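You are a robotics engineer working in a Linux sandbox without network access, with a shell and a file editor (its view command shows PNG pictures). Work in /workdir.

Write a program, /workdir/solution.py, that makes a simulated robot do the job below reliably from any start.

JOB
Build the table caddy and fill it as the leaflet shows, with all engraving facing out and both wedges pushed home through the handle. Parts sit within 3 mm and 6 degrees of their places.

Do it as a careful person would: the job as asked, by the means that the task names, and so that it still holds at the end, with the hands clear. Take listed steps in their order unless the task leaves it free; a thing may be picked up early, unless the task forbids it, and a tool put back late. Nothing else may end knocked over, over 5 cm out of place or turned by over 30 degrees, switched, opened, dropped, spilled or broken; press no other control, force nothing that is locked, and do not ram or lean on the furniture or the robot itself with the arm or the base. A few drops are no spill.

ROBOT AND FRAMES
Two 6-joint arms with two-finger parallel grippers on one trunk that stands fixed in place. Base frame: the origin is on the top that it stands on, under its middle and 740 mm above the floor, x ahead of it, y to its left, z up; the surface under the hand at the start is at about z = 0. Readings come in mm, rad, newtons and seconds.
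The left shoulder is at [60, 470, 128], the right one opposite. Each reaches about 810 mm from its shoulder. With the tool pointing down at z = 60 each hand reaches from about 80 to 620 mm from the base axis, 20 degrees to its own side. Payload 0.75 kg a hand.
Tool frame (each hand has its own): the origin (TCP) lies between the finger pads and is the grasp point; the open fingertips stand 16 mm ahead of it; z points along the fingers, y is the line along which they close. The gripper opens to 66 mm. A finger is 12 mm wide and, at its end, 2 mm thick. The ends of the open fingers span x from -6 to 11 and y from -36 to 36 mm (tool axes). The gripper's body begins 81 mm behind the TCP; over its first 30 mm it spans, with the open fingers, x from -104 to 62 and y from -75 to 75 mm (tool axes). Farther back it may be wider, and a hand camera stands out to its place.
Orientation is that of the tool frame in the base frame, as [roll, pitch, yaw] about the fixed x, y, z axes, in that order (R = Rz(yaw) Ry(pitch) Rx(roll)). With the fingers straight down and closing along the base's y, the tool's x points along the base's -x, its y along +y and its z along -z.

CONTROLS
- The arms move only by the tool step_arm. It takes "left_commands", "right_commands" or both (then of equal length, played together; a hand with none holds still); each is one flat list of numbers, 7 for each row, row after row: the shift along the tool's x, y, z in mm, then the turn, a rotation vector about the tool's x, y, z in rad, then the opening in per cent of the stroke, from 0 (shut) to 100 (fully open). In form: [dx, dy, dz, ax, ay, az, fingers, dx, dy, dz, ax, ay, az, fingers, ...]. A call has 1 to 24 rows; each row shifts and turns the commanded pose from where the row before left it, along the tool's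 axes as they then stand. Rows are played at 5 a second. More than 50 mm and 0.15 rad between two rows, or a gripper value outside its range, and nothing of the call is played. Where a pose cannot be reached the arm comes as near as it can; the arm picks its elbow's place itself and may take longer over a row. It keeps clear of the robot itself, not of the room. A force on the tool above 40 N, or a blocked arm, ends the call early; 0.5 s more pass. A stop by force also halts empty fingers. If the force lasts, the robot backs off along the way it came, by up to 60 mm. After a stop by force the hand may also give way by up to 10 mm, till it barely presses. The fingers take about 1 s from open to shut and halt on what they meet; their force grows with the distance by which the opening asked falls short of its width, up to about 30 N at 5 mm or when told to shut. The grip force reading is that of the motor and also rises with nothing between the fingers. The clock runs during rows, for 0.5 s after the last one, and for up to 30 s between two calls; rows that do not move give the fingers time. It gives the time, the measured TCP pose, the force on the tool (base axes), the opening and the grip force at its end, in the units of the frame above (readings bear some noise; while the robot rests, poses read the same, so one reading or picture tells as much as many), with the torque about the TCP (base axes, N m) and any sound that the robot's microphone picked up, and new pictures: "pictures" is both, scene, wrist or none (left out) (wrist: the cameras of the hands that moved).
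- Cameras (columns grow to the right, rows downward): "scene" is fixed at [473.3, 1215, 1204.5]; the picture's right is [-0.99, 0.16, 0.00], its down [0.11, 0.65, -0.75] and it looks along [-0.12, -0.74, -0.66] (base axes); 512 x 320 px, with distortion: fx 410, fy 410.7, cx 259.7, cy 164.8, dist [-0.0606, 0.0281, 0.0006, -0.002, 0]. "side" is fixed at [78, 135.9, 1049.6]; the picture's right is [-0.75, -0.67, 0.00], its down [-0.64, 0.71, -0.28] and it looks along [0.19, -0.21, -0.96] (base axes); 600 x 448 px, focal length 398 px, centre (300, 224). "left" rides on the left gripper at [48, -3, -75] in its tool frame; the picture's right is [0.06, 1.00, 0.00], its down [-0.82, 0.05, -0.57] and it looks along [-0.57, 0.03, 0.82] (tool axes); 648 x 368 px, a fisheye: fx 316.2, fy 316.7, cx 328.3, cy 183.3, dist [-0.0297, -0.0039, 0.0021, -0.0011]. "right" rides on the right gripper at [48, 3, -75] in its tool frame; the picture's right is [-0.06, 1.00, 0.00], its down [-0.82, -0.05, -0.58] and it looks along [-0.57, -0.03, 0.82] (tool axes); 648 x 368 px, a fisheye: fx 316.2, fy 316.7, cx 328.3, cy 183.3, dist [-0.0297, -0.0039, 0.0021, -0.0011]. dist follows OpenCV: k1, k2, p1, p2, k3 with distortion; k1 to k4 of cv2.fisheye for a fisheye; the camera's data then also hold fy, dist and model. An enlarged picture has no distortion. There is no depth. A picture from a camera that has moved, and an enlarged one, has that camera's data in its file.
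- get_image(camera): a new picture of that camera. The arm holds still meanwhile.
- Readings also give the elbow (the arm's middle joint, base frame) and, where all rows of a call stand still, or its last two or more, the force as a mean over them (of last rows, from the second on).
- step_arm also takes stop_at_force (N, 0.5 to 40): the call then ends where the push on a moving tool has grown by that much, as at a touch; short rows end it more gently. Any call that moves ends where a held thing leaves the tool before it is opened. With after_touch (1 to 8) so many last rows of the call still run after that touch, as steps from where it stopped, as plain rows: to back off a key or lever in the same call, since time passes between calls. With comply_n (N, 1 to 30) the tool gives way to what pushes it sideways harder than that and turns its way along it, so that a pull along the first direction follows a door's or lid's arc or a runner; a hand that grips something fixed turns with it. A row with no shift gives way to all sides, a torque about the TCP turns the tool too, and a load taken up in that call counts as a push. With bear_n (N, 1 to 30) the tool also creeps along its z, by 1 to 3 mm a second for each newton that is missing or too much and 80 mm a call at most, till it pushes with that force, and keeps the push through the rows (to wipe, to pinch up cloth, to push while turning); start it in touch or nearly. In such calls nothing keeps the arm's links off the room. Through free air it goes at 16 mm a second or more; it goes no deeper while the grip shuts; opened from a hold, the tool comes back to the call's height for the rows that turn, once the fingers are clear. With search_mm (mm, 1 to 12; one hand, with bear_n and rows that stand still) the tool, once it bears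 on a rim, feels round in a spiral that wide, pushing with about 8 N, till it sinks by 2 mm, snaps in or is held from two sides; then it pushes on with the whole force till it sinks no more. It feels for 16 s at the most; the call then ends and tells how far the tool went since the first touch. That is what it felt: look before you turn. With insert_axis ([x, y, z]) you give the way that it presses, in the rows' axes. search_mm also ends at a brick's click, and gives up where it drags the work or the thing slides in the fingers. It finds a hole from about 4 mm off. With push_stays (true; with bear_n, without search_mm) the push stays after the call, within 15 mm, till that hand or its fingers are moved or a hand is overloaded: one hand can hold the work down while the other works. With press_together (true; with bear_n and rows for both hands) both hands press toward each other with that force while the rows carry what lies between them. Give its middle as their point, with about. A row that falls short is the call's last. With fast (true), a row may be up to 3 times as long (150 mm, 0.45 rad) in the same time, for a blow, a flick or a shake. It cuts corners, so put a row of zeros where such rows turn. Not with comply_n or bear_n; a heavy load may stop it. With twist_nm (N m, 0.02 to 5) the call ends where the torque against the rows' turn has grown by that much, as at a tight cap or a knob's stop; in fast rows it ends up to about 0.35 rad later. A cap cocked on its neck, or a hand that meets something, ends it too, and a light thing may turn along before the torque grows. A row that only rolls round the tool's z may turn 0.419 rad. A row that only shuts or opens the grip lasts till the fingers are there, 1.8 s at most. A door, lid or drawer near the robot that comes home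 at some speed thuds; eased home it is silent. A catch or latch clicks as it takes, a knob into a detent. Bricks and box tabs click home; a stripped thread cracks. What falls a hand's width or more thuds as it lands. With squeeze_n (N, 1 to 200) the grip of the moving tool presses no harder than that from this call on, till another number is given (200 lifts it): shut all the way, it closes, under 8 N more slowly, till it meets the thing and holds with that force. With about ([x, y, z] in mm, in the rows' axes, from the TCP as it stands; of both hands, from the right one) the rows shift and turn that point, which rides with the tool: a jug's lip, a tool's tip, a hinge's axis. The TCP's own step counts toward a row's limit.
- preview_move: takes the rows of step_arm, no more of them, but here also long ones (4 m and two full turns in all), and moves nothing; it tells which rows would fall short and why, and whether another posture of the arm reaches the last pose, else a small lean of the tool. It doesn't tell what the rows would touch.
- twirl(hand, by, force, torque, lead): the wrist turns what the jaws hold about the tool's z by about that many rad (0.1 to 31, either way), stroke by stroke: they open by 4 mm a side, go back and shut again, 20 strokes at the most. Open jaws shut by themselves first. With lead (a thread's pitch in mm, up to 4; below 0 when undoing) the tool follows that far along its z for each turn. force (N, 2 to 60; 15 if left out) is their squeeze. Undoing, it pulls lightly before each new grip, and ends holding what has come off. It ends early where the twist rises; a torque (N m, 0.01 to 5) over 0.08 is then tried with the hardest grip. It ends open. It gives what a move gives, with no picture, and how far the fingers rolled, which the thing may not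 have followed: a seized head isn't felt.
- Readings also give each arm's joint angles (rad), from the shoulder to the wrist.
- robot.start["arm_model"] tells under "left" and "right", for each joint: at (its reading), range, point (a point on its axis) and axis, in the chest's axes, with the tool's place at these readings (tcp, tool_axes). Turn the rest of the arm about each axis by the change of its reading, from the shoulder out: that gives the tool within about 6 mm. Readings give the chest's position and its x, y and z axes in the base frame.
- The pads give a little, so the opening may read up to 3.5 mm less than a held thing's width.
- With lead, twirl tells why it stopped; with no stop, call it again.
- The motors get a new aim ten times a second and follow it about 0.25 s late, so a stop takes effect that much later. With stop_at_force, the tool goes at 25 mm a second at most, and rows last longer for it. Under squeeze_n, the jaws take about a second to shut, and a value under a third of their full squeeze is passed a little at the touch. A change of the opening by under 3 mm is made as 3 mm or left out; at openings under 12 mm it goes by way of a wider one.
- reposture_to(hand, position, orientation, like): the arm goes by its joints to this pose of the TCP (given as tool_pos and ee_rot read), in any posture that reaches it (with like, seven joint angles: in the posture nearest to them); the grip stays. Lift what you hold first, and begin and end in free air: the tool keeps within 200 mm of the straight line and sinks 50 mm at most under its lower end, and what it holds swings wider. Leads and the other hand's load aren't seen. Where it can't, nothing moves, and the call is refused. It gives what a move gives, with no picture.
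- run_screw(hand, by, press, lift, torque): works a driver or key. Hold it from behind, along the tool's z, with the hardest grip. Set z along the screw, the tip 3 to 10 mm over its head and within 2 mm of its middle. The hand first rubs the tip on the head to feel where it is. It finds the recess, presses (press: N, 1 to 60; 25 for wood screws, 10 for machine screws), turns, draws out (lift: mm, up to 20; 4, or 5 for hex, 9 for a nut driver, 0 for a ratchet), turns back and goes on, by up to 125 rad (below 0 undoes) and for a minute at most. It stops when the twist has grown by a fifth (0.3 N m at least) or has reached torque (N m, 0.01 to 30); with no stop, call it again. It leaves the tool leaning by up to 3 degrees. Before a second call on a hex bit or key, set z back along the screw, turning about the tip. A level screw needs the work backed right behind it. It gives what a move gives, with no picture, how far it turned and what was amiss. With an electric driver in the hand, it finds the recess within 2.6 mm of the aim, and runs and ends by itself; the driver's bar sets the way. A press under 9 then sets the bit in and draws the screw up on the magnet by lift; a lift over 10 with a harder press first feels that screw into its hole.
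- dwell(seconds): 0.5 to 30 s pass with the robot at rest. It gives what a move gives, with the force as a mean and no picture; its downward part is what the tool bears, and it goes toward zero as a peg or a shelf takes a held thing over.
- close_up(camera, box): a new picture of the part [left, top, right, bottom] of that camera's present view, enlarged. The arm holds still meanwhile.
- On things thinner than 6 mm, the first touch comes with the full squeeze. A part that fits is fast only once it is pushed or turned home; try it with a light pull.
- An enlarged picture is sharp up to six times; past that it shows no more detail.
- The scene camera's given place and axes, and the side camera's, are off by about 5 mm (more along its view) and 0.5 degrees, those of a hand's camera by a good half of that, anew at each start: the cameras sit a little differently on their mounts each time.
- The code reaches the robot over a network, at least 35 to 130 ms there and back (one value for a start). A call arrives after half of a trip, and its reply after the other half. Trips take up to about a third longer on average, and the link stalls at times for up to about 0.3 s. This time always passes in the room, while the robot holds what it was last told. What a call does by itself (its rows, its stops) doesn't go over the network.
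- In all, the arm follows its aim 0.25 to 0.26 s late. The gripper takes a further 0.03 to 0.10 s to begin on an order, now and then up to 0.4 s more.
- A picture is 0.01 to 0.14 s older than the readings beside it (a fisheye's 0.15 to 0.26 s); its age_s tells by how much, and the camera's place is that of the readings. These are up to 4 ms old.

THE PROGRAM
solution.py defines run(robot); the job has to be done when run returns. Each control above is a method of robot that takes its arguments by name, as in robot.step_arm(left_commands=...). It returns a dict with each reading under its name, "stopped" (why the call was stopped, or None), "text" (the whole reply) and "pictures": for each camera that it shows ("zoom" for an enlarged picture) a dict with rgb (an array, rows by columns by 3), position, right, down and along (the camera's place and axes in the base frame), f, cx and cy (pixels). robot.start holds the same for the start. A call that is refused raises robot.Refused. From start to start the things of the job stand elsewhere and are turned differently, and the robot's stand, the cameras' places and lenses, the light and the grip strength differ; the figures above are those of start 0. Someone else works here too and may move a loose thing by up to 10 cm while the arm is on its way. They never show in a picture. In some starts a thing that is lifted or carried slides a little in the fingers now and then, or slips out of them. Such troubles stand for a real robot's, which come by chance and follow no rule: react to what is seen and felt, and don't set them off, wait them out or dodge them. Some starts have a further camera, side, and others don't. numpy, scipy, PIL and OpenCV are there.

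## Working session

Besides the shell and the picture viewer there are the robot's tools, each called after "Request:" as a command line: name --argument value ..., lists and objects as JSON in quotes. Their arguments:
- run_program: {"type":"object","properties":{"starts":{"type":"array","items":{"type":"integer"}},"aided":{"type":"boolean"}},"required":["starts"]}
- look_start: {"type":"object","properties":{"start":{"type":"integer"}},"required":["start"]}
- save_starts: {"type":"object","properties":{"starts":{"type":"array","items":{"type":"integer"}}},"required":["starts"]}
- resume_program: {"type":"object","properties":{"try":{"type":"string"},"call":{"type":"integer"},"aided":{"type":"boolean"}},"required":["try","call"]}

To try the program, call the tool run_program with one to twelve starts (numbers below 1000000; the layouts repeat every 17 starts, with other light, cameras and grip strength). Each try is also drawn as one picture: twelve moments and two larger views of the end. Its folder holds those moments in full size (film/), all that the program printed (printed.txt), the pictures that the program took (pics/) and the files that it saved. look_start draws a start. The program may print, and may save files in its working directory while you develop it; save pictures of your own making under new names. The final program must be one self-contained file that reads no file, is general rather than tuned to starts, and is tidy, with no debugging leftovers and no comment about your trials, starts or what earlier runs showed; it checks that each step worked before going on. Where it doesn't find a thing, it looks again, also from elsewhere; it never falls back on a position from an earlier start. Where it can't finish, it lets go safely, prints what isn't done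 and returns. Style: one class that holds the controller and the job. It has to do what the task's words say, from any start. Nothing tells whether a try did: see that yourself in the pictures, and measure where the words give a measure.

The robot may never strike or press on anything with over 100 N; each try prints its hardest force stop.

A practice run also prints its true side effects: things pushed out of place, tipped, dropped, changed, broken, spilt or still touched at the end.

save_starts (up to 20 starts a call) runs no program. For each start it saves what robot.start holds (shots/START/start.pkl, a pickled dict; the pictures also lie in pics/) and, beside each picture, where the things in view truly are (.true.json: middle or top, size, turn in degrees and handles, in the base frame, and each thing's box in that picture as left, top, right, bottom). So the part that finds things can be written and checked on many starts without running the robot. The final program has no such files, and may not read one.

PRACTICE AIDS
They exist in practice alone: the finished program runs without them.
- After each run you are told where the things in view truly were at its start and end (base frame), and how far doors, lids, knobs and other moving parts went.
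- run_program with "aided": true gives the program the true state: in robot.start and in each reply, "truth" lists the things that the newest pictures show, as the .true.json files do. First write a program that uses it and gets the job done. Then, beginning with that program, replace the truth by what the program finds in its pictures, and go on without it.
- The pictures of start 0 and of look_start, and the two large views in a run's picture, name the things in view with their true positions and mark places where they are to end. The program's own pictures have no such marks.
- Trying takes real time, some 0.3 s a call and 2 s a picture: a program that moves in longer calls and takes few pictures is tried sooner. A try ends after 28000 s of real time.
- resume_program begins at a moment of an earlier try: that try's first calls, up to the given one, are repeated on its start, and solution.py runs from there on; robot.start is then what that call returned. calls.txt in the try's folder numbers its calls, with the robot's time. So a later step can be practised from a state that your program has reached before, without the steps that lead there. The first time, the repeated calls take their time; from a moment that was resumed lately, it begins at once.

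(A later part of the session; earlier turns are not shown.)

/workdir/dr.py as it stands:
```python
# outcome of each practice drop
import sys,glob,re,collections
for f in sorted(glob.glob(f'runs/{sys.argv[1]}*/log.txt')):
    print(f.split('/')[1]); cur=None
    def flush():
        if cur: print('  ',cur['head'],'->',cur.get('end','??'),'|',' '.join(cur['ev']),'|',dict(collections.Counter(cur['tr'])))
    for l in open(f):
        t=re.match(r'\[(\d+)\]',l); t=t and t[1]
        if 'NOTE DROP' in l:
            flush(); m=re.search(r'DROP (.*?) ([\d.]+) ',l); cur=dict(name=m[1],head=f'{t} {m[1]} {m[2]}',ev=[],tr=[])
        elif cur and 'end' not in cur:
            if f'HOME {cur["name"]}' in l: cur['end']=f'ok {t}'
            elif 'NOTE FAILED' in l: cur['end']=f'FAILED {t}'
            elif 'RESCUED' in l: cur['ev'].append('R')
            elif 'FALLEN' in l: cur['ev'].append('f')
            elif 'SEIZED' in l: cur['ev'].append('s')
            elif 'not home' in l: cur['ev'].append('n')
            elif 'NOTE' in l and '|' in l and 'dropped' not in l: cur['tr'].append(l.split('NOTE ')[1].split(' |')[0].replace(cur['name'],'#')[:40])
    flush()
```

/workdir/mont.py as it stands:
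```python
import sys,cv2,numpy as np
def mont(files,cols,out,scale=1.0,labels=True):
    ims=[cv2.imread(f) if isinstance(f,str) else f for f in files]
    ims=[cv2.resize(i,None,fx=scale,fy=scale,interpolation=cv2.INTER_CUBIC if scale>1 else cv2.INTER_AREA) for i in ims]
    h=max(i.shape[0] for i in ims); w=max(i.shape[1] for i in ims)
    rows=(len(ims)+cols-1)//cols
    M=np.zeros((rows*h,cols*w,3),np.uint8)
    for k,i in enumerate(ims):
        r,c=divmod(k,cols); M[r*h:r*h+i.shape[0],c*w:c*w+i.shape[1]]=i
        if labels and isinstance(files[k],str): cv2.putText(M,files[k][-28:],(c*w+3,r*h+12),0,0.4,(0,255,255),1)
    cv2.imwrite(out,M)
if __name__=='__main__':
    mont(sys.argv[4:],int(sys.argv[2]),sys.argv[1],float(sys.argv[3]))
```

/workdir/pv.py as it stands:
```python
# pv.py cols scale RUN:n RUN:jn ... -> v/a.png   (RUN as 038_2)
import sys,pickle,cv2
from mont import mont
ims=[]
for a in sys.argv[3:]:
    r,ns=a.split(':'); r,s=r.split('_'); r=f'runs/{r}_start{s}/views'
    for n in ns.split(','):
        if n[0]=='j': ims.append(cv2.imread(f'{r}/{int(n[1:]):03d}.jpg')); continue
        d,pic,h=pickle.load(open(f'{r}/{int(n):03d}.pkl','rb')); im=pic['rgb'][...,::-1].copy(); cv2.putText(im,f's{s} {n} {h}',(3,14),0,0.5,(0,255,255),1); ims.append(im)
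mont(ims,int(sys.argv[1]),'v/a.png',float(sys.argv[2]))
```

Request:
run_program --starts '[132,133,134,135,136,137]' --aided true

```text
start 132: the program ran to its end; ended at 2011 s after 1126 calls; force stops 0; side effects: none; picture: runs/065_start132/film.png
truly, at the start (base frame, mm): caddy base middle [256.0, -44.0, 5.0], turned 106.0 degrees; caddy end wall middle [240.0, 245.0, 40.0], turned -90.0 degrees; engraved caddy wall middle [350.0, 245.0, 37.0], turned -90.0 degrees; caddy end wall middle [295.0, 245.0, 40.0], turned -90.0 degrees; engraved caddy wall middle [405.0, 245.0, 37.0], turned -90.0 degrees; caddy handle middle [460.0, 245.0, 75.0], turned -90.0 degrees; ketchup bottle middle [459.0, -412.0, 73.0], turned 154.0 degrees; mustard bottle middle [417.0, -564.0, 21.0], turned 146.0 degrees; salt shaker middle [415.0, -329.0, 44.0], turned -177.0 degrees; pepper shaker middle [458.0, -571.0, 44.0], turned -15.0 degrees; toothpick dispenser middle [116.0, -261.0, 44.0], turned -95.0 degrees; caddy deck middle [315.0, -290.0, 23.0], turned -90.0 degrees; caddy wedge middle [445.0, -37.0, 24.0], turned -90.0 degrees; caddy wedge middle [445.0, -102.0, 24.0], turned -90.0 degrees; menu plaque middle [445.0, 50.0, 64.0], turned -90.0 degrees
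truly, at the end (base frame, mm): caddy base middle [237.0, 21.0, 5.0], turned 176.0 degrees; caddy end wall middle [333.0, 14.0, 34.0], turned 86.0 degrees; engraved caddy wall middle [234.0, -35.0, 31.0], turned -4.0 degrees; caddy end wall middle [141.0, 27.0, 34.0], turned 86.0 degrees; engraved caddy wall middle [241.0, 76.0, 31.0], turned 176.0 degrees; caddy handle middle [237.0, 20.0, 69.0], turned -4.0 degrees; ketchup bottle middle [459.0, -412.0, 73.0], turned 154.0 degrees; mustard bottle middle [417.0, -564.0, 21.0], turned 146.0 degrees; salt shaker middle [309.0, -501.0, 44.0], turned 165.0 degrees; pepper shaker middle [458.0, -571.0, 44.0], turned -15.0 degrees; toothpick dispenser middle [116.0, -261.0, 44.0], turned -95.0 degrees; caddy deck middle [238.0, 20.0, 63.0], turned 176.0 degrees; caddy wedge middle [445.0, -37.0, 24.0], turned -90.0 degrees; caddy wedge middle [445.0, -102.0, 24.0], turned -90.0 degrees; menu plaque middle [448.0, 54.0, 64.0], turned -90.0 degrees
Stopped, since enough. Not in place: second wedge, first wedge, salt, pepper, toothpicks, ketchup, mustard, plaque.

start 133: the program ran to its end; ended at 993 s after 434 calls; force stops 0; side effects: none; picture: runs/065_start133/film.png
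truly, at the start (base frame, mm): caddy base middle [205.0, -32.0, 5.0], turned -122.0 degrees; caddy end wall middle [240.0, 245.0, 40.0], turned -90.0 degrees; engraved caddy wall middle [350.0, 245.0, 37.0], turned -90.0 degrees; caddy end wall middle [295.0, 245.0, 40.0], turned -90.0 degrees; engraved caddy wall middle [405.0, 245.0, 37.0], turned -90.0 degrees; caddy handle middle [460.0, 245.0, 75.0], turned -90.0 degrees; ketchup bottle middle [599.0, -408.0, 73.0], turned -123.0 degrees; mustard bottle middle [427.0, -210.0, 73.0], turned 170.0 degrees; salt shaker middle [516.0, -280.0, 44.0], turned -1.0 degrees; pepper shaker middle [292.0, -569.0, 44.0], turned 107.0 degrees; toothpick dispenser middle [267.0, -444.0, 44.0], turned -74.0 degrees; caddy deck middle [315.0, -290.0, 23.0], turned -90.0 degrees; caddy wedge middle [445.0, -37.0, 24.0], turned -90.0 degrees; caddy wedge middle [445.0, -102.0, 24.0], turned -90.0 degrees; menu plaque middle [445.0, 50.0, 64.0], turned -90.0 degrees; caddy leaflet middle [593.0, 41.0, 133.0], turned -95.0 degrees
truly, at the end (base frame, mm): caddy base middle [230.0, 11.0, 5.0], turned -179.0 degrees; caddy end wall middle [257.0, 246.0, 26.0], turned -86.0 degrees; engraved caddy wall middle [350.0, 245.0, 37.0], turned -90.0 degrees; caddy end wall middle [295.0, 245.0, 40.0], turned -90.0 degrees; engraved caddy wall middle [405.0, 245.0, 37.0], turned -90.0 degrees; caddy handle middle [229.0, 11.0, 69.0], turned 1.0 degrees; ketchup bottle middle [599.0, -408.0, 73.0], turned -123.0 degrees; mustard bottle middle [427.0, -210.0, 73.0], turned 170.0 degrees; salt shaker middle [516.0, -280.0, 44.0], turned -1.0 degrees; pepper shaker middle [292.0, -569.0, 44.0], turned 107.0 degrees; toothpick dispenser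 middle [267.0, -444.0, 44.0], turned -74.0 degrees; caddy deck middle [315.0, -290.0, 23.0], turned -90.0 degrees; caddy wedge middle [445.0, -37.0, 24.0], turned -90.0 degrees; caddy wedge middle [445.0, -102.0, 24.0], turned -90.0 degrees; menu plaque middle [445.0, 50.0, 64.0], turned -90.0 degrees
Stopped, since no free way for the left arm. Not in place: first end wall, second end wall, near long wall, far long wall, deck, second wedge, first wedge, salt, pepper, toothpicks, ketchup, mustard, plaque.

start 134: the program ran to its end; ended at 2046 s after 965 calls; force stops 0; side effects: none; picture: runs/065_start134/film.png
truly, at the start (base frame, mm): caddy base middle [186.0, -67.0, 5.0], turned -64.0 degrees; caddy end wall middle [190.0, 245.0, 40.0], turned -90.0 degrees; engraved caddy wall middle [300.0, 245.0, 37.0], turned -90.0 degrees; caddy end wall middle [245.0, 245.0, 40.0], turned -90.0 degrees; engraved caddy wall middle [355.0, 245.0, 37.0], turned -90.0 degrees; caddy handle middle [410.0, 245.0, 75.0], turned -90.0 degrees; ketchup bottle middle [341.0, -555.0, 73.0], turned -152.0 degrees; mustard bottle middle [399.0, -189.0, 73.0], turned 80.0 degrees; salt shaker middle [378.0, -364.0, 44.0], turned -136.0 degrees; pepper shaker middle [437.0, -451.0, 44.0], turned 36.0 degrees; toothpick dispenser middle [339.0, -474.0, 44.0], turned 167.0 degrees; caddy deck middle [265.0, -290.0, 23.0], turned -90.0 degrees; caddy wedge middle [395.0, -37.0, 24.0], turned -90.0 degrees; caddy wedge middle [395.0, -102.0, 24.0], turned -90.0 degrees; menu plaque middle [395.0, 50.0, 64.0], turned -90.0 degrees
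truly, at the end (base frame, mm): caddy base middle [220.0, 17.0, 5.0], turned -1.0 degrees; caddy end wall middle [316.0, 15.0, 34.0], turned 89.0 degrees; engraved caddy wall middle [219.0, -39.0, 31.0], turned -1.0 degrees; caddy end wall middle [124.0, 19.0, 34.0], turned -91.0 degrees; engraved caddy wall middle [221.0, 73.0, 31.0], turned 179.0 degrees; caddy handle middle [220.0, 17.0, 69.0], turned -1.0 degrees; ketchup bottle middle [341.0, -555.0, 73.0], turned -152.0 degrees; mustard bottle middle [399.0, -189.0, 73.0], turned 80.0 degrees; salt shaker middle [378.0, -364.0, 44.0], turned -136.0 degrees; pepper shaker middle [437.0, -451.0, 44.0], turned 36.0 degrees; toothpick dispenser middle [339.0, -474.0, 44.0], turned 167.0 degrees; caddy deck middle [220.0, 17.0, 63.0], turned 179.0 degrees; caddy wedge middle [395.0, -37.0, 24.0], turned -90.0 degrees; caddy wedge middle [395.0, -102.0, 24.0], turned -90.0 degrees; menu plaque middle [398.0, 50.0, 64.0], turned -90.0 degrees
Stopped, since enough. Not in place: second wedge, first wedge, salt, pepper, toothpicks, ketchup, mustard, plaque.

start 135: the program ran to its end; ended at 1859 s after 940 calls; force stops 0; side effects: none; picture: runs/065_start135/film.png
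truly, at the start (base frame, mm): caddy base middle [250.0, 21.0, 5.0], turned 173.0 degrees; caddy end wall middle [240.0, 245.0, 40.0], turned -90.0 degrees; engraved caddy wall middle [350.0, 245.0, 37.0], turned -90.0 degrees; caddy end wall middle [295.0, 245.0, 40.0], turned -90.0 degrees; engraved caddy wall middle [405.0, 245.0, 37.0], turned -90.0 degrees; caddy handle middle [460.0, 245.0, 75.0], turned -90.0 degrees; ketchup bottle middle [644.0, -406.0, 73.0], turned -172.0 degrees; mustard bottle middle [374.0, -105.0, 73.0], turned -151.0 degrees; salt shaker middle [371.0, -502.0, 44.0], turned -122.0 degrees; pepper shaker middle [159.0, -96.0, 44.0], turned 144.0 degrees; toothpick dispenser middle [466.0, -256.0, 44.0], turned 34.0 degrees; caddy deck middle [315.0, -290.0, 23.0], turned -90.0 degrees; caddy wedge middle [445.0, -37.0, 24.0], turned -90.0 degrees; caddy wedge middle [445.0, -102.0, 24.0], turned -90.0 degrees; menu plaque middle [445.0, 50.0, 64.0], turned -90.0 degrees; caddy leaflet middle [614.0, 10.0, 133.0], turned -90.0 degrees
truly, at the end (base frame, mm): caddy base middle [232.0, 13.0, 5.0], turned -179.0 degrees; caddy end wall middle [328.0, 14.0, 34.0], turned -89.0 degrees; engraved caddy wall middle [232.0, -43.0, 31.0], turned 1.0 degrees; caddy end wall middle [136.0, 12.0, 34.0], turned 91.0 degrees; engraved caddy wall middle [231.0, 69.0, 31.0], turned -179.0 degrees; caddy handle middle [232.0, 13.0, 69.0], turned -179.0 degrees; ketchup bottle middle [644.0, -406.0, 73.0], turned -172.0 degrees; mustard bottle middle [514.0, -365.0, 73.0], turned -180.0 degrees; salt shaker middle [371.0, -502.0, 44.0], turned -122.0 degrees; pepper shaker middle [492.0, -485.0, 44.0], turned 75.0 degrees; toothpick dispenser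 middle [466.0, -256.0, 44.0], turned 34.0 degrees; caddy deck middle [232.0, 13.0, 63.0], turned -179.0 degrees; caddy wedge middle [445.0, -37.0, 24.0], turned -90.0 degrees; caddy wedge middle [445.0, -102.0, 24.0], turned -90.0 degrees; menu plaque middle [445.0, 50.0, 64.0], turned -90.0 degrees
Stopped, since enough. Not in place: second wedge, first wedge, salt, pepper, toothpicks, ketchup, mustard, plaque.

start 136: the program ran to its end; ended at 2138 s after 1033 calls; force stops 0; side effects: none; picture: runs/065_start136/film.png
truly, at the start (base frame, mm): caddy base middle [244.0, -34.0, 5.0], turned 148.0 degrees; caddy end wall middle [240.0, 245.0, 40.0], turned -90.0 degrees; engraved caddy wall middle [350.0, 245.0, 37.0], turned -90.0 degrees; caddy end wall middle [295.0, 245.0, 40.0], turned -90.0 degrees; engraved caddy wall middle [405.0, 245.0, 37.0], turned -90.0 degrees; caddy handle middle [460.0, 245.0, 75.0], turned -90.0 degrees; ketchup bottle middle [156.0, -211.0, 73.0], turned -103.0 degrees; mustard bottle middle [430.0, -215.0, 73.0], turned -83.0 degrees; salt shaker middle [242.0, -450.0, 44.0], turned 36.0 degrees; pepper shaker middle [558.0, -278.0, 44.0], turned 161.0 degrees; toothpick dispenser middle [518.0, -362.0, 44.0], turned -139.0 degrees; caddy deck middle [315.0, -290.0, 23.0], turned -90.0 degrees; caddy wedge middle [445.0, -37.0, 24.0], turned -90.0 degrees; caddy wedge middle [445.0, -102.0, 24.0], turned -90.0 degrees; menu plaque middle [445.0, 50.0, 64.0], turned -90.0 degrees; caddy leaflet middle [600.0, 28.0, 133.0], turned -91.0 degrees
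truly, at the end (base frame, mm): caddy base middle [223.0, 17.0, 5.0], turned -179.0 degrees; caddy end wall middle [319.0, 19.0, 34.0], turned 91.0 degrees; engraved caddy wall middle [225.0, -39.0, 31.0], turned 1.0 degrees; caddy end wall middle [127.0, 15.0, 34.0], turned -89.0 degrees; engraved caddy wall middle [222.0, 73.0, 31.0], turned -179.0 degrees; caddy handle middle [223.0, 17.0, 69.0], turned -179.0 degrees; ketchup bottle middle [156.0, -211.0, 73.0], turned -103.0 degrees; mustard bottle middle [430.0, -215.0, 73.0], turned -83.0 degrees; salt shaker middle [242.0, -450.0, 44.0], turned 36.0 degrees; pepper shaker middle [558.0, -278.0, 44.0], turned 161.0 degrees; toothpick dispenser middle [518.0, -362.0, 44.0], turned -139.0 degrees; caddy deck middle [223.0, 17.0, 63.0], turned -179.0 degrees; caddy wedge middle [445.0, -37.0, 24.0], turned -90.0 degrees; caddy wedge middle [445.0, -102.0, 24.0], turned -90.0 degrees; menu plaque middle [445.0, 50.0, 64.0], turned -90.0 degrees
Stopped, since enough. Not in place: second wedge, first wedge, salt, pepper, toothpicks, ketchup, mustard, plaque.

start 137: the program ran to its end; ended at 2049 s after 1005 calls; force stops 0; side effects: none; picture: runs/065_start137/film.png
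truly, at the start (base frame, mm): caddy base middle [211.0, 57.0, 5.0], turned -91.0 degrees; caddy end wall middle [190.0, 295.0, 40.0], turned -90.0 degrees; engraved caddy wall middle [300.0, 295.0, 37.0], turned -90.0 degrees; caddy end wall middle [245.0, 295.0, 40.0], turned -90.0 degrees; engraved caddy wall middle [355.0, 295.0, 37.0], turned -90.0 degrees; caddy handle middle [410.0, 295.0, 75.0], turned -90.0 degrees; ketchup bottle middle [503.0, -330.0, 73.0], turned -72.0 degrees; mustard bottle middle [496.0, -191.0, 73.0], turned 78.0 degrees; salt shaker middle [458.0, -467.0, 44.0], turned -108.0 degrees; pepper shaker middle [393.0, -265.0, 44.0], turned -115.0 degrees; toothpick dispenser middle [106.0, -142.0, 44.0], turned -102.0 degrees; caddy deck middle [265.0, -240.0, 23.0], turned -90.0 degrees; caddy wedge middle [395.0, 13.0, 24.0], turned -90.0 degrees; caddy wedge middle [395.0, -52.0, 24.0], turned -90.0 degrees; menu plaque middle [395.0, 100.0, 64.0], turned -90.0 degrees; caddy leaflet middle [549.0, 89.0, 133.0], turned -90.0 degrees
truly, at the end (base frame, mm): caddy base middle [203.0, 13.0, 5.0], turned 0.0 degrees; caddy end wall middle [299.0, 13.0, 34.0], turned -90.0 degrees; engraved caddy wall middle [203.0, -43.0, 31.0], turned 0.0 degrees; caddy end wall middle [107.0, 13.0, 34.0], turned -90.0 degrees; engraved caddy wall middle [203.0, 69.0, 31.0], turned 180.0 degrees; caddy handle middle [203.0, 13.0, 69.0], turned 0.0 degrees; ketchup bottle middle [503.0, -330.0, 73.0], turned -72.0 degrees; mustard bottle middle [496.0, -191.0, 73.0], turned 78.0 degrees; salt shaker middle [458.0, -467.0, 44.0], turned -108.0 degrees; pepper shaker middle [393.0, -265.0, 44.0], turned -115.0 degrees; toothpick dispenser middle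 [337.0, -455.0, 44.0], turned -175.0 degrees; caddy deck middle [203.0, 13.0, 63.0], turned 180.0 degrees; caddy wedge middle [395.0, 13.0, 24.0], turned -90.0 degrees; caddy wedge middle [395.0, -52.0, 24.0], turned -90.0 degrees; menu plaque middle [398.0, 99.0, 64.0], turned -90.0 degrees; caddy leaflet middle [549.0, 89.0, 133.0], turned -90.0 degrees
Stopped, since enough. Not in place: second wedge, first wedge, salt, pepper, toothpicks, ketchup, mustard, plaque.
```

```bash
cd /workdir; python3 dr.py 065 | cut -c1-260; n=$(grep -n "NOTE DROP first end" runs/065_start133/log.txt | cut -d: -f1); sed -n "$n,\$p" runs/065_start133/log.txt | grep -E "NOTE|FALLEN|GRASP|DRAG|CHECK|approach|SEIZED|MARK" | sed 's/  */ /g' | cut -c1-200 | head -70
```

```text
065_start132
   230 handle 0.74 -> ok 476 | f s s s R | {'the fingers missed the #': 1}
   510 first end wall 0.11 -> ok 706 | f s s s R | {}
   743 second end wall 0.29 -> ok 946 | f s s s R | {}
   980 near long wall 0.19 -> ok 1565 | f s f s s s R | {'the left arm was stopped: stopped in row': 1}
   1612 far long wall 0.91 -> ok 1766 | f s | {}
   1859 deck 0.35 -> ok 2001 | f s | {}
065_start133
   402 handle 0.15 -> ok 544 | f s | {}
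   579 first end wall 0.11 -> FAILED 987 | f f f f f f f f f s f | {"the # isn't where it was": 2, 'a thing has left the fingers': 1, 'no free way for the left arm': 2}
065_start134
   227 handle 0.85 -> ok 465 | f s s s R | {}
   502 first end wall 0.84 -> ok 693 | f s s R | {}
   738 second end wall 0.81 -> ok 910 | f s s R | {}
   944 near long wall 0.27 -> ok 1103 | f s | {}
   1149 far long wall 0.79 -> ok 1842 | f f f f f f f f f f f f f f f f f s s R | {"the # isn't found": 1}
   1889 deck 0.08 -> ok 2035 | f s | {}
065_start135
   341 handle 0.98 -> ok 632 | f s s s R | {}
   670 first end wall 0.83 -> ok 889 | f f s s R | {"the # isn't where it was": 1}
   931 second end wall 0.87 -> ok 1113 | f s s R | {}
   1148 near long wall 0.25 -> ok 1364 | f s s s R | {}
   1402 far long wall 0.68 -> ok 1608 | f s s R | {}
   1656 deck 1.0 -> ok 1847 | n s | {}
065_start136
   238 handle 0.58 -> ok 841 | f f f f f f f f f f f f f f f s s s R | {"the # isn't found": 1}
   891 first end wall 1.0 -> ok 1060 | f s s R | {}
   1104 second end wall 1.0 -> ok 1239 | f s | {}
   1275 near long wall 0.55 -> ok 1552 | f s s s R | {}
   1725 far long wall 1.0 -> ok 1914 | f s | {}
   1960 deck 0.69 -> ok 2127 | f s | {}
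065_start137
   386 handle 0.67 -> ok 681 | f f s s s R | {}
   718 first end wall 0.18 -> ok 1056 | f s s s R | {'the fingers missed the #': 2}
   1097 second end wall 0.99 -> ok 1298 | f s s R | {}
   1340 near long wall 0.49 -> ok 1501 | f s | {}
   1543 far long wall 0.25 -> ok 1843 | f s s s R | {}
   1893 deck 0.05 -> ok 2037 | f s | {}
[579] NOTE DROP first end wall 0.11 [247. 220. 73. 88. -3. -85.]
[579] NOTE dropped | RuntimeError step set_in set_in travel play
[579] MARK trouble258 call 258
[607] FALLEN first end wall 1.07 [254. 244. 25.] n [-0. -0.02 1. ] x [-0.03 -1. -0.02] 4 2.0s
[617] CHECK first end wall 35 True [254. 244.8 25.2] n [-0. -0.01 1. ]
[622] CHECK first end wall 0 False [254. 244.8 25.2] n [-0. -0.01 1. ]
[624] CHECK first end wall -35 False [254. 244.8 25.2] n [-0. -0.01 1. ]
[630] FALLEN first end wall 0.23 [252. 246. 40.] n [ 0.13 -0.23 -0.96] x [ 0.05 0.97 -0.23] 6 2.8s
[637] CHECK first end wall 35 False [252. 246.2 40.1] n [ 0.13 -0.23 -0.96]
[642] CHECK first end wall 0 False [252. 246.2 40.1] n [ 0.13 -0.23 -0.96]
[644] CHECK first end wall -35 False [252. 246.2 40.1] n [ 0.13 -0.23 -0.96]
[649] FALLEN first end wall 0.09 [238. 245. 29.] n [-0.29 0. -0.96] x [-0.01 -1. -0. ] 8 3.9s
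[667] FALLEN first end wall 0.14 [237. 244. 24.] n [-0.05 -0. -1. ] x [ 0.03 -1. 0. ] 10 3.8s
[679] CHECK first end wall 35 True [234.5 244.4 24.4] n [-0.06 0. -1. ]
[684] CHECK first end wall 0 True [240.7 244.6 24.2] n [-0.06 0. -1. ]
[686] CHECK first end wall -35 True [240.1 244.5 24.2] n [-0.06 0. -1. ]
[690] CHECK base 0 True [225.3 8.9 5.2] n [-0. 0. 1.]
[690] GRASP none left first end wall 0 0.0s
[690] GRASP none left first end wall 36 0.0s
[690] GRASP none left first end wall 36 0.0s
[690] GRASP left first end wall 8.2 w 5.6 at [-20. 30. 0.] skew [0. 0. 0.] q [-52. 21. 100. -29. 37. 57.] z [ 0.02 -0.5 -0.87] 0.0s
[690] GRASP left first end wall 3.4 w 5.6 at [-20. 30. 0.] skew [0. 0. 0.] q [ -52. 21. 101. -30. 37. -122.] z [ 0.02 -0.5 -0.87] 0.0s
[690] GRASP left first end wall 8.2 w 5.6 at [-20. 30. 0.] skew [0. 0. 0.] q [-52. 21. 100. -29. 37. 57.] z [ 0.02 -0.5 -0.87] 0.0s
[690] GRASP none left first end wall 1 0.0s
[690] GRASP none left first end wall 1 0.0s
[690] GRASP none left first end wall 1 0.0s
[690] GRASP none left first end wall 1 0.0s
[690] GRASP left first end wall 8.2 w 5.6 at [20. 30. 0.] skew [0. 0. 0.] q [-52. 21. 100. -29. 37. 57.] z [ 0.02 -0.5 -0.87] 0.0s
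[690] GRASP left first end wall 3.4 w 5.6 at [20. 30. 0.] skew [0. 0. 0.] q [ -52. 21. 101. -30. 37. -122.] z [ 0.02 -0.5 -0.87] 0.0s
[690] GRASP right first end wall -1.7 w 50.0 at [53. 25. -5.] skew [0. 0. 0.] q [ 70. 48. 62. 33. 32. -42.] z [-0.05 0.71 -0.7 ] 0.2s
[690] GRASP left first end wall -1.1 w 50.0 at [-53. 25. -5.] skew [0. 0. 0.] q [ -6. -6. 154. -63. 52. -48.] z [-0.04 -0.71 -0.71] 0.8s
[695] approach right first end wall [240. 192. 29.] z [-0.05 0.71 -0.7 ] y [-1. -0.01 0.06]
[705] NOTE the first end wall isn't where it was | RuntimeError step rescue rescue rescue pick pick seize seize close_on approach approach look
[705] MARK trouble313 call 313
[735] FALLEN first end wall 1.12 [254. 244. 25.] n [-0.01 -0.01 1. ] x [-0.02 -1. -0.01] 4 2.5s
[746] CHECK first end wall 35 True [254. 244.8 25.4] n [-0.01 -0.01 1. ]
[751] CHECK first end wall 0 False [254. 244.8 25.4] n [-0.01 -0.01 1. ]
[753] CHECK first end wall -35 False [254. 244.8 25.4] n [-0.01 -0.01 1. ]
[766] FALLEN first end wall 0.36 [249. 236. 37.] n [-0.09 -0.02 -1. ] x [ 0. -1. 0.02] 6 2.9s
[777] CHECK first end wall 35 False [242.6 235.6 37.3] n [-0.13 -0.02 -0.99]
[782] CHECK first end wall 0 True [241.2 237.9 37.2] n [-0.13 -0.02 -0.99]
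[784] CHECK first end wall -35 True [241.3 238. 37.2] n [-0.13 -0.02 -0.99]
[787] CHECK base 0 True [225.6 9. 5.3] n [-0. 0. 1.]
[787] GRASP none left first end wall 0 0.0s
[787] GRASP none left first end wall 36 0.0s
[787] GRASP none left first end wall 36 0.0s
[787] GRASP left first end wall 8.2 w 5.6 at [-20. 30. 0.] skew [0. 0. 0.] q [-52. 21. 100. -29. 37. 57.] z [ 0.02 -0.5 -0.87] 0.0s
[787] GRASP left first end wall 3.4 w 5.6 at [-20. 30. 0.] skew [0. 0. 0.] q [ -52. 21. 101. -30. 37. -122.] z [ 0.02 -0.5 -0.87] 0.0s
[787] GRASP left first end wall 8.2 w 5.6 at [-20. 30. 0.] skew [0. 0. 0.] q [-52. 21. 100. -29. 37. 57.] z [ 0.02 -0.5 -0.87] 0.0s
[787] GRASP none left first end wall 1 0.0s
[787] GRASP none left first end wall 1 0.0s
[787] GRASP none left first end wall 1 0.0s
[787] GRASP none left first end wall 1 0.0s
[787] GRASP left first end wall 8.2 w 5.6 at [20. 30. 0.] skew [0. 0. 0.] q [-52. 21. 100. -29. 37. 57.] z [ 0.02 -0.5 -0.87] 0.0s
[787] GRASP left first end wall 3.4 w 5.6 at [20. 30. 0.] skew [0. 0. 0.] q [ -52. 21. 101. -30. 37. -122.] z [ 0.02 -0.5 -0.87] 0.0s
[787] GRASP right first end wall -1.9 w 50.0 at [53. 25. -5.] skew [0. 0. 0.] q [ 68. 47. 60. 35. 37. -41.] z [-0.1 0.69 -0.71] 0.3s
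[787] GRASP left first end wall -0.7 w 5.6 at [17. 36. 4.] skew [45. 0. -3.] q [-81. -2. 141. 54. 48. -35.] z [ 0.61 -0.03 -0.79] 1.0s
[792] approach right first end wall [241. 185. 43.] z [-0.1 0.69 -0.71] y [-0.99 -0.01 0.13]
[800] NOTE the first end wall isn't where it was | RuntimeError step rescue rescue rescue pick pick seize seize close_on approach approach look
[800] MARK trouble350 call 350
[828] FALLEN first end wall 1.02 [254. 245. 24.] n [ 0.02 -0. 1. ] x [-0.02 -1. -0. ] 4 2.1s
[837] CHECK first end wall 35 True [254. 244.6 24.2] n [ 0.02 -0. 1. ]
[842] CHECK first end wall 0 False [254. 244.6 24.2] n [ 0.02 -0. 1. ]
[844] CHECK first end wall -35 False [254. 244.6 24.2] n [ 0.02 -0. 1. ]
[851] FALLEN first end wall 0.2 [254. 243. 40.] n [ 0.01 0.27 -0.96] x [ 0.01 -0.96 -0.27] 6 3.3s
[860] CHECK first end wall 35 False [254.2 242.8 39.8] n [ 0.01 0.27 -0.96]
[864] CHECK first end wall 0 False [254.2 249.4 39.9] n [ 0.01 0.25 -0.97]
[866] CHECK first end wall -35 False [254.1 249.8 39.8] n [ 0.01 0.24 -0.97]
[880] FALLEN first end wall 0.2 [239. 245. 28.] n [-0.23 0.04 -0.97] x [ 0.01 -1. -0.04] 8 3.7s
[892] CHECK first end wall 35 True [232.4 244.9 27.6] n [-0.22 0.04 -0.98]
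```

```bash
cd /workdir && awk '/^\[6[0-2][0-9]\]/' runs/065_start133/log.txt | grep -E "fit|CHECK|FALLEN|WAYS|truth" | sed 's/  */ /g' | cut -c1-210 | tail -28; tail -32 runs/065_start133/log.txt | grep -v "run left\|run right\|miss " | sed 's/  */ /g' | cut -c1-220
```

```text
[603] truth caddy end wall [259.0, 246.0, 26.0] -92.0 0
[603] truth caddy end wall [295.0, 245.0, 40.0] -90.0 90
[603] fit 86 right rough {'base': (0.98, 189), 'handle': (0.81, 58), 'second end wall': (0.92, 112), 'far long wall': (0.98, 185), 'near long wall': (0.98, 150), 'first wedge': (0.92, 25), 'second wedge': (0.74
[607] truth caddy end wall [259.0, 246.0, 26.0] -92.0 0
[607] truth caddy end wall [295.0, 245.0, 40.0] -90.0 90
[607] fit 87 right rough {'second end wall': (0.95, 92), 'far long wall': (0.96, 139), 'near long wall': (0.9, 51), 'plaque': (0.47, 41)} 0.14s
[607] fit 87 right rough {'second end wall': (0.95, 92), 'far long wall': (0.96, 139), 'near long wall': (0.9, 52), 'plaque': (0.67, 42)} 0.09s
[607] FALLEN first end wall 1.07 [254. 244. 25.] n [-0. -0.02 1. ] x [-0.03 -1. -0.02] 4 2.0s
[617] fit 88 left rough {'first end wall': (1.0, 31)} 0.21s
[617] fit 88 left rough {'first end wall': (0.86, 35)} 0.08s
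[617] WAYS first end wall 88 [0.41 0.4 ] None
[617] fit 88 left rough {'first end wall': (1.0, 31), 'second end wall': (1.0, 72), 'far long wall': (0.96, 42)} 0.07s
[617] CHECK first end wall 35 True [254. 244.8 25.2] n [-0. -0.01 1. ]
[622] fit 89 left rough {} 0.01s
[622] fit 89 left rough {} 0.01s
[622] WAYS first end wall 89 [0. 0.] None
[622] fit 89 left rough {'second end wall': (1.0, 104), 'far long wall': (1.0, 23)} 0.14s
[622] CHECK first end wall 0 False [254. 244.8 25.2] n [-0. -0.01 1. ]
[624] fit 90 left rough {} 0.01s
[624] fit 90 left rough {} 0.01s
[624] WAYS first end wall 90 [0. 0.] None
[624] fit 90 left rough {'second end wall': (1.0, 104), 'far long wall': (1.0, 23)} 0.13s
[624] CHECK first end wall -35 False [254. 244.8 25.2] n [-0. -0.01 1. ]
[626] truth caddy end wall [259.0, 246.0, 26.0] -92.0 0
[626] truth caddy end wall [295.0, 245.0, 40.0] -90.0 90
[626] fit 91 left rough {'base': (0.99, 158), 'deck': (0.89, 32), 'handle': (1.0, 31), 'second end wall': (0.89, 83), 'far long wall': (1.0, 153), 'near long wall': (0.86, 116), 'first wedge': (0.9, 24), 'secon
[626] fit 91 left rough {'base': (0.99, 158), 'deck': (0.89, 32), 'handle': (1.0, 31), 'second end wall': (0.89, 83), 'far long wall': (1.0, 153), 'near long wall': (0.86, 116), 'first wedge': (0.9, 24), 'secon
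[978] approach left first end wall [257. 192. 25.] z [ 0. -0. -1.] y [1. 0.07 0. ]
[978] NOTE no free way for the left arm | RuntimeError step rescue rescue rescue pick pick seize seize close_on approach approach travel
[978] MARK trouble429 call 429
[983] watch left [-20, 18, 285, 0] True got -18 17 277
[983] fit 147 left rough {'first end wall': (1.0, 31)} 0.14s
[983] fit 147 left rough {'first end wall': (0.91, 35)} 0.04s
[983] WAYS first end wall 147 [0.41 0.43] None
[983] ORIENT first end wall 147 0.43 diff -0.013 kept
[983] fit 147 left rough {'first end wall': (1.0, 31), 'second end wall': (1.0, 72), 'far long wall': (0.85, 75)} 0.11s
[983] CHECK first end wall 30 True [251.6 245.5 25. ] n [-0. 0. 1.]
[987] watch left [-70, 18, 285, 0] True got -71 16 306
[987] fit 148 left rough {'base': (0.96, 451), 'handle': (0.98, 130)} 0.16s
[987] CHECK base 0 True [225.4 9.1 5.3] n [-0. 0. 1.]
[987] GRASP none left first end wall 0 0.0s
[987] GRASP none left first end wall 36 0.0s
[987] GRASP none left first end wall 36 0.0s
[987] GRASP left first end wall 8.1 w 5.6 at [-20. 30. 0.] skew [0. 0. 0.] q [-52. 21. 100. -29. 37. 57.] z [ 0.02 -0.5 -0.87] 0.0s
[987] GRASP left first end wall 3.3 w 5.6 at [-20. 30. 0.] skew [0. 0. 0.] q [ -52. 21. 101. -30. 37. -122.] z [ 0.02 -0.5 -0.87] 0.0s
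[987] GRASP left first end wall 8.1 w 5.6 at [-20. 30. 0.] skew [0. 0. 0.] q [-52. 21. 100. -29. 37. 57.] z [ 0.02 -0.5 -0.87] 0.0s
[987] GRASP none left first end wall 1 0.0s
[987] GRASP none left first end wall 1 0.0s
[987] GRASP none left first end wall 1 0.0s
[987] GRASP none left first end wall 1 0.0s
[987] GRASP left first end wall 8.1 w 5.6 at [20. 30. 0.] skew [0. 0. 0.] q [-52. 21. 100. -29. 37. 57.] z [ 0.02 -0.5 -0.87] 0.0s
[987] GRASP left first end wall 3.3 w 5.6 at [20. 30. 0.] skew [0. 0. 0.] q [ -52. 21. 101. -30. 37. -122.] z [ 0.02 -0.5 -0.87] 0.0s
[987] GRASP right first end wall -13.4 w 50.0 at [53. 25. 5.] skew [0. 0. 0.] q [ 68. 50. 58. 33. 35. -48.] z [-0.05 0.7 -0.71] 0.2s
[987] GRASP left first end wall -9.5 w 50.0 at [53. 25. 0.] skew [0. 0. 0.] q [ -55. 7. 119. 0. 54. -149.] z [ 0. -0. -1.] 1.1s
[987] approach left first end wall [257. 193. 25.] z [ 0. -0. -1.] y [-1. -0.07 -0. ]
[987] NOTE no free way for the left arm | RuntimeError step rescue rescue rescue pick pick seize seize close_on approach approach travel
[987] MARK trouble433 call 433
[987] NOTE FAILED first end wall no free way for the left arm
[992] cpu 154
```

```bash
cd /workdir && python3 pv.py 3 0.8 065_133:j88,89,147,84,85,86; awk '/^\[89[0-9]\]|^\[9[0-7][0-9]\]/' runs/065_start133/log.txt | grep -E "NOTE|FALLEN|CHECK|approach|SEIZED|GRASP right|watch" | sed 's/  */ /g' | cut -c1-180 | tail -32
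```

```text
[892] watch left [-16, 18, 285, 0] True got -17 17 277
[892] CHECK first end wall 35 True [232.4 244.9 27.6] n [-0.22 0.04 -0.98]
[897] watch left [-98, 18, 285, 0] True got -96 18 278
[897] CHECK first end wall 0 True [240.4 245.5 27.3] n [-0.22 0.04 -0.98]
[899] watch left [-86, 18, 285, 0] True got -85 17 278
[899] CHECK first end wall -35 False [239.6 245.4 27.3] n [-0.22 0.04 -0.98]
[903] watch left [-70, 18, 285, 0] True got -72 15 308
[903] CHECK base 0 True [225.5 9.2 5.3] n [-0. 0. 1.]
[903] GRASP right first end wall -5.7 w 5.6 at [52. 35. 4.] skew [-39. -0. 6.] q [ 84. 55. 49. -37. 49. -10.] z [ 0.5 0.45 -0.74] 0.3s
[903] approach left first end wall [228. 241. 26.] z [ 0.61 -0.01 -0.79] y [0.79 0.09 0.61]
[923] SEIZED left first end wall opening 13.0
[925] NOTE a thing has left the fingers | RuntimeError step rescue rescue rescue pick pick slide play play play
[935] watch left [-86, 32, 350, 0] True got -85 32 342
[940] watch left [-16, 32, 350, 0] True got -16 31 346
[949] watch right [41, 32, 350, 0] True got 50 43 341
[958] watch right [111, 32, 350, 0] True got 98 47 368
[958] FALLEN first end wall 1.02 [252. 246. 25.] n [-0.01 -0.01 1. ] x [ 0.08 -1. -0.01] 4 1.9s
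[968] watch left [-14, 18, 285, 0] True got -14 17 277
[968] CHECK first end wall 35 True [251.8 245.4 24.7] n [-0.01 -0.01 1. ]
[973] watch left [-86, 18, 285, 0] True got -83 18 277
[973] CHECK first end wall 0 True [251.7 245.3 25. ] n [-0. 0. 1.]
[975] watch left [-85, 18, 285, 0] True got -83 18 277
[975] CHECK first end wall -35 True [251.7 245.3 25. ] n [-0. 0. 1.]
[978] watch left [-70, 18, 285, 0] True got -71 16 308
[978] CHECK base 0 True [225.4 9.3 5.3] n [-0. 0. 1.]
[978] GRASP right first end wall -13.4 w 50.0 at [53. 25. 5.] skew [0. 0. 0.] q [ 68. 50. 58. 33. 35. -48.] z [-0.05 0.7 -0.71] 0.3s
[978] approach left first end wall [257. 192. 25.] z [ 0. -0. -1.] y [1. 0.07 0. ]
[978] NOTE no free way for the left arm | RuntimeError step rescue rescue rescue pick pick seize seize close_on approach approach travel
```

View /workdir/v/a.png

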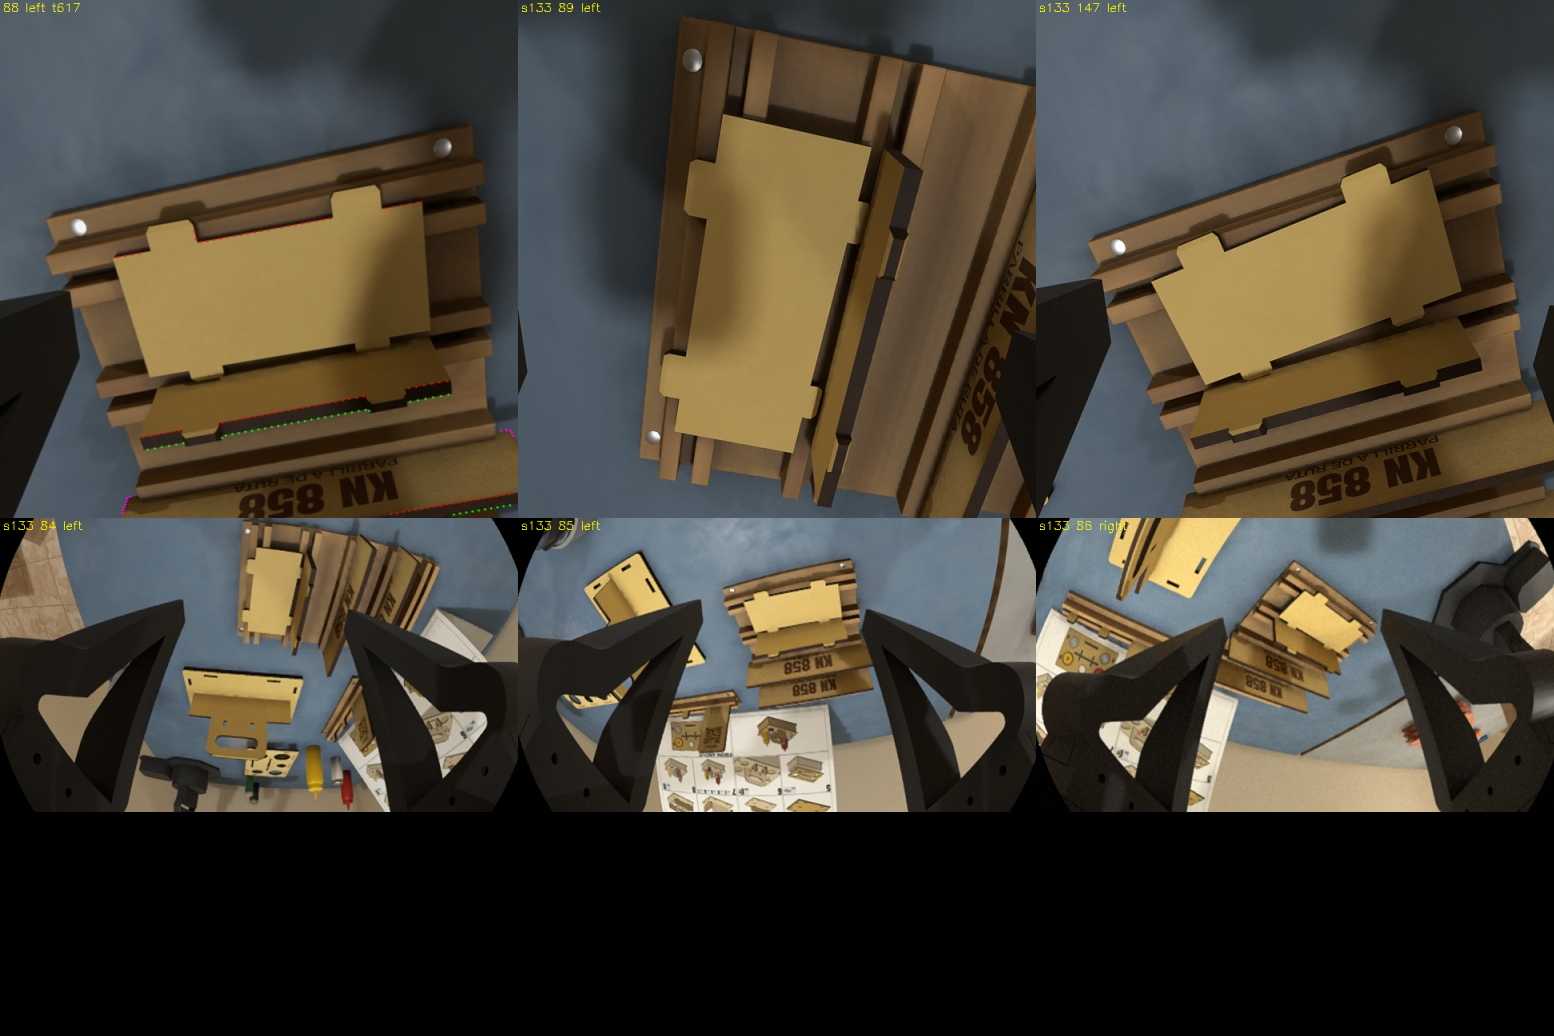

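```bash
cd /workdir && awk '/^\[11[4-9][0-9]\]|^\[1[2-7][0-9][0-9]\]/' runs/065_start134/log.txt | grep -E "FALLEN|CHECK far|NOTE" | sed 's/  */ /g' | cut -c1-120 | awk '/FALLEN|NOTE|True/' | head -30; grep -m3 -A0 "truth engraved" <(awk '/^\[11[5-9][0-9]\]/' runs/065_start134/log.txt); echo; awk '/^\[2[3-9][0-9]\]|^\[[3-7][0-9][0-9]\]/' runs/065_start136/log.txt | grep -E "FALLEN|CHECK handle|NOTE" | sed 's/  */ /g' | cut -c1-120 | awk '/FALLEN|NOTE|True/' | head -30; grep -m1 "truth caddy handle" runs/065_start136/log.txt
```

```text
[1149] NOTE DROP far long wall 0.79 [213. -14. 142. 91. 0. -2.]
[1149] NOTE dropped | RuntimeError step set_in set_in travel play
[1184] FALLEN far long wall 0.16 [217. -9. 22.] n [-0.03 -0.99 -0.13] x [ 1. -0.03 0. ] 4 3.0s
[1214] FALLEN far long wall 0.12 [206. -71. 19.] n [ 0.17 0.01 -0.99] x [ 0.03 -1. -0.01] 6 3.6s
[1236] FALLEN far long wall 0.11 [192. -71. 31.] n [-0.28 -0.13 -0.95] x [-0.08 -0.98 0.16] 8 4.0s
[1266] FALLEN far long wall 0.16 [ 161. -148. 2.] n [ 0.05 -0. -1. ] x [0.59 0.81 0.03] 10 4.0s
[1313] FALLEN far long wall 0.09 [ 183. -163. 3.] n [-0.17 0.06 0.98] x [0.39 0.92 0.01] 12 3.9s
[1324] FALLEN far long wall 0.11 [ 165. -136. 13.] n [-0.1 -0.08 0.99] x [-0.53 -0.84 -0.12] 14 4.8s
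[1361] FALLEN far long wall 0.18 [323. 234. 21.] n [ 0.01 -0. 1. ] x [ 0. -1. -0.] 16 4.5s
[1387] FALLEN far long wall 0.17 [165. -49. 53.] n [ 0.13 -0.25 0.96] x [ 0.59 -0.76 -0.28] 18 4.1s
[1422] FALLEN far long wall 0.02 [181. -77. 21.] n [-0.67 -0.36 -0.65] x [ 0.55 -0.83 -0.1 ] 20 4.0s
[1442] FALLEN far long wall 0.19 [331. 162. 32.] n [-0.15 0.25 -0.96] x [ 0.99 0.11 -0.13] 22 4.0s
[1472] FALLEN far long wall 0.01 [188. -84. 21.] n [-0.62 -0.28 -0.73] x [ 0.53 -0.84 -0.12] 24 3.9s
[1486] FALLEN far long wall 0.09 [163. -56. 68.] n [-0.28 0.01 -0.96] x [ 0.52 -0.84 -0.16] 26 4.0s
[1503] NOTE the far long wall isn't found | RuntimeError locate find
[1527] FALLEN far long wall 0.07 [382. -14. 128.] n [ 0.02 0.26 -0.97] x [0.94 0.34 0.11] 4 2.3s
[1541] FALLEN far long wall 0.11 [ 165. -147. 12.] n [ 0.21 -0.13 0.97] x [ 0.67 0.75 -0.04] 6 3.4s
[1572] FALLEN far long wall 0.15 [285. 185. 22.] n [ 0. 0. -1.] x [ 1. -0. 0.] 8 5.8s
[1600] FALLEN far long wall 0.14 [252. -5. 21.] n [ 0.01 -0.98 -0.21] x [ 1. 0.02 -0.03] 10 4.4s
[1637] FALLEN far long wall 0.32 [162. -49. 50.] n [ 0.38 -0.13 0.92] x [ 0.59 -0.73 -0.34] 12 3.9s
[1650] CHECK far long wall 35 True [162.8 -47.6 46.5] n [ 0.45 -0.11 0.89]
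[1653] CHECK far long wall 0 True [162.7 -47.7 45.6] n [ 0.44 -0.11 0.89]
[1656] CHECK far long wall -35 True [162.7 -47.9 45.2] n [ 0.44 -0.11 0.89]
[1162]    truth engraved caddy wall [163.0, -46.0, 46.0] -50.0 27
[1162]    truth engraved caddy wall [221.0, 73.0, 31.0] 179.0 90
--
[1168]    truth engraved caddy wall [163.0, -46.0, 46.0] -50.0 27

[238] NOTE DROP handle 0.58 [356. 20. 132. 97. 11. 150.]
[238] NOTE dropped | RuntimeError step set_in set_in travel play
[268] FALLEN handle 0.07 [493. 31. 151.] n [ 0.43 -0.03 0.9 ] x [ 0.1 0.99 -0.02] 4 2.8s
[278] FALLEN handle 0.03 [493. 54. 149.] n [ 0.48 -0.25 0.84] x [0. 0.96 0.28] 6 3.7s
[293] FALLEN handle -0.01 [495. 69. 165.] n [ 0.68 -0.12 0.72] x [ 0.23 0.97 -0.06] 8 4.6s
[314] FALLEN handle -0.04 [405. 12. 97.] n [0.81 0.08 0.58] x [-0.53 0.53 0.66] 10 4.8s
[336] FALLEN handle -0.06 [453. 7. 84.] n [ 0.98 -0.18 -0.01] x [ 0.17 0.96 -0.23] 12 4.5s
[353] FALLEN handle 0.06 [310. 106. 43.] n [-0.32 -0.33 0.89] x [-0.4 0.9 0.18] 14 4.7s
[367] FALLEN handle -0.0 [438. 94. 149.] n [0.06 0.44 0.9 ] x [-1. 0.03 0.05] 16 4.7s
[384] FALLEN handle -0.04 [489. 10. 74.] n [0.95 0.05 0.31] x [-0.02 0.99 -0.11] 18 5.9s
[405] FALLEN handle -0.07 [487. 29. 142.] n [0.46 0. 0.89] x [-0.02 1. 0. ] 20 5.4s
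[427] FALLEN handle -0.02 [438. 2. 138.] n [-0.3 0.63 -0.72] x [-0.91 -0.4 0.02] 22 6.4s
[449] FALLEN handle 0.03 [457. 31. 158.] n [ 0.37 -0.51 0.77] x [-0.93 -0.18 0.33] 24 6.9s
[470] FALLEN handle 0.03 [395. -31. 121.] n [ 0.93 -0.08 0.36] x [-0.16 0.79 0.59] 26 5.0s
[487] NOTE the handle isn't found | RuntimeError locate find
[511] FALLEN handle 0.06 [477. -4. 63.] n [0.88 0.07 0.46] x [ 0.02 0.98 -0.18] 4 2.4s
[524] FALLEN handle 0.03 [476. 3. 135.] n [ 0.33 -0.39 0.86] x [-0.79 -0.62 0.02] 6 3.6s
[534] FALLEN handle 0.7 [310. 109. 36.] n [ 0.08 -0.36 0.93] x [-0.42 0.83 0.36] 8 4.4s
[542] CHECK handle 35 True [310.6 109.3 36.2] n [ 0.08 -0.37 0.93]
[546] CHECK handle 0 True [310.5 109. 36. ] n [ 0.08 -0.37 0.92]
[549] CHECK handle -35 True [310.3 108.9 36. ] n [ 0.08 -0.37 0.92]
[249]    truth caddy handle [307.0, 111.0, 37.0] 117.0 23
```

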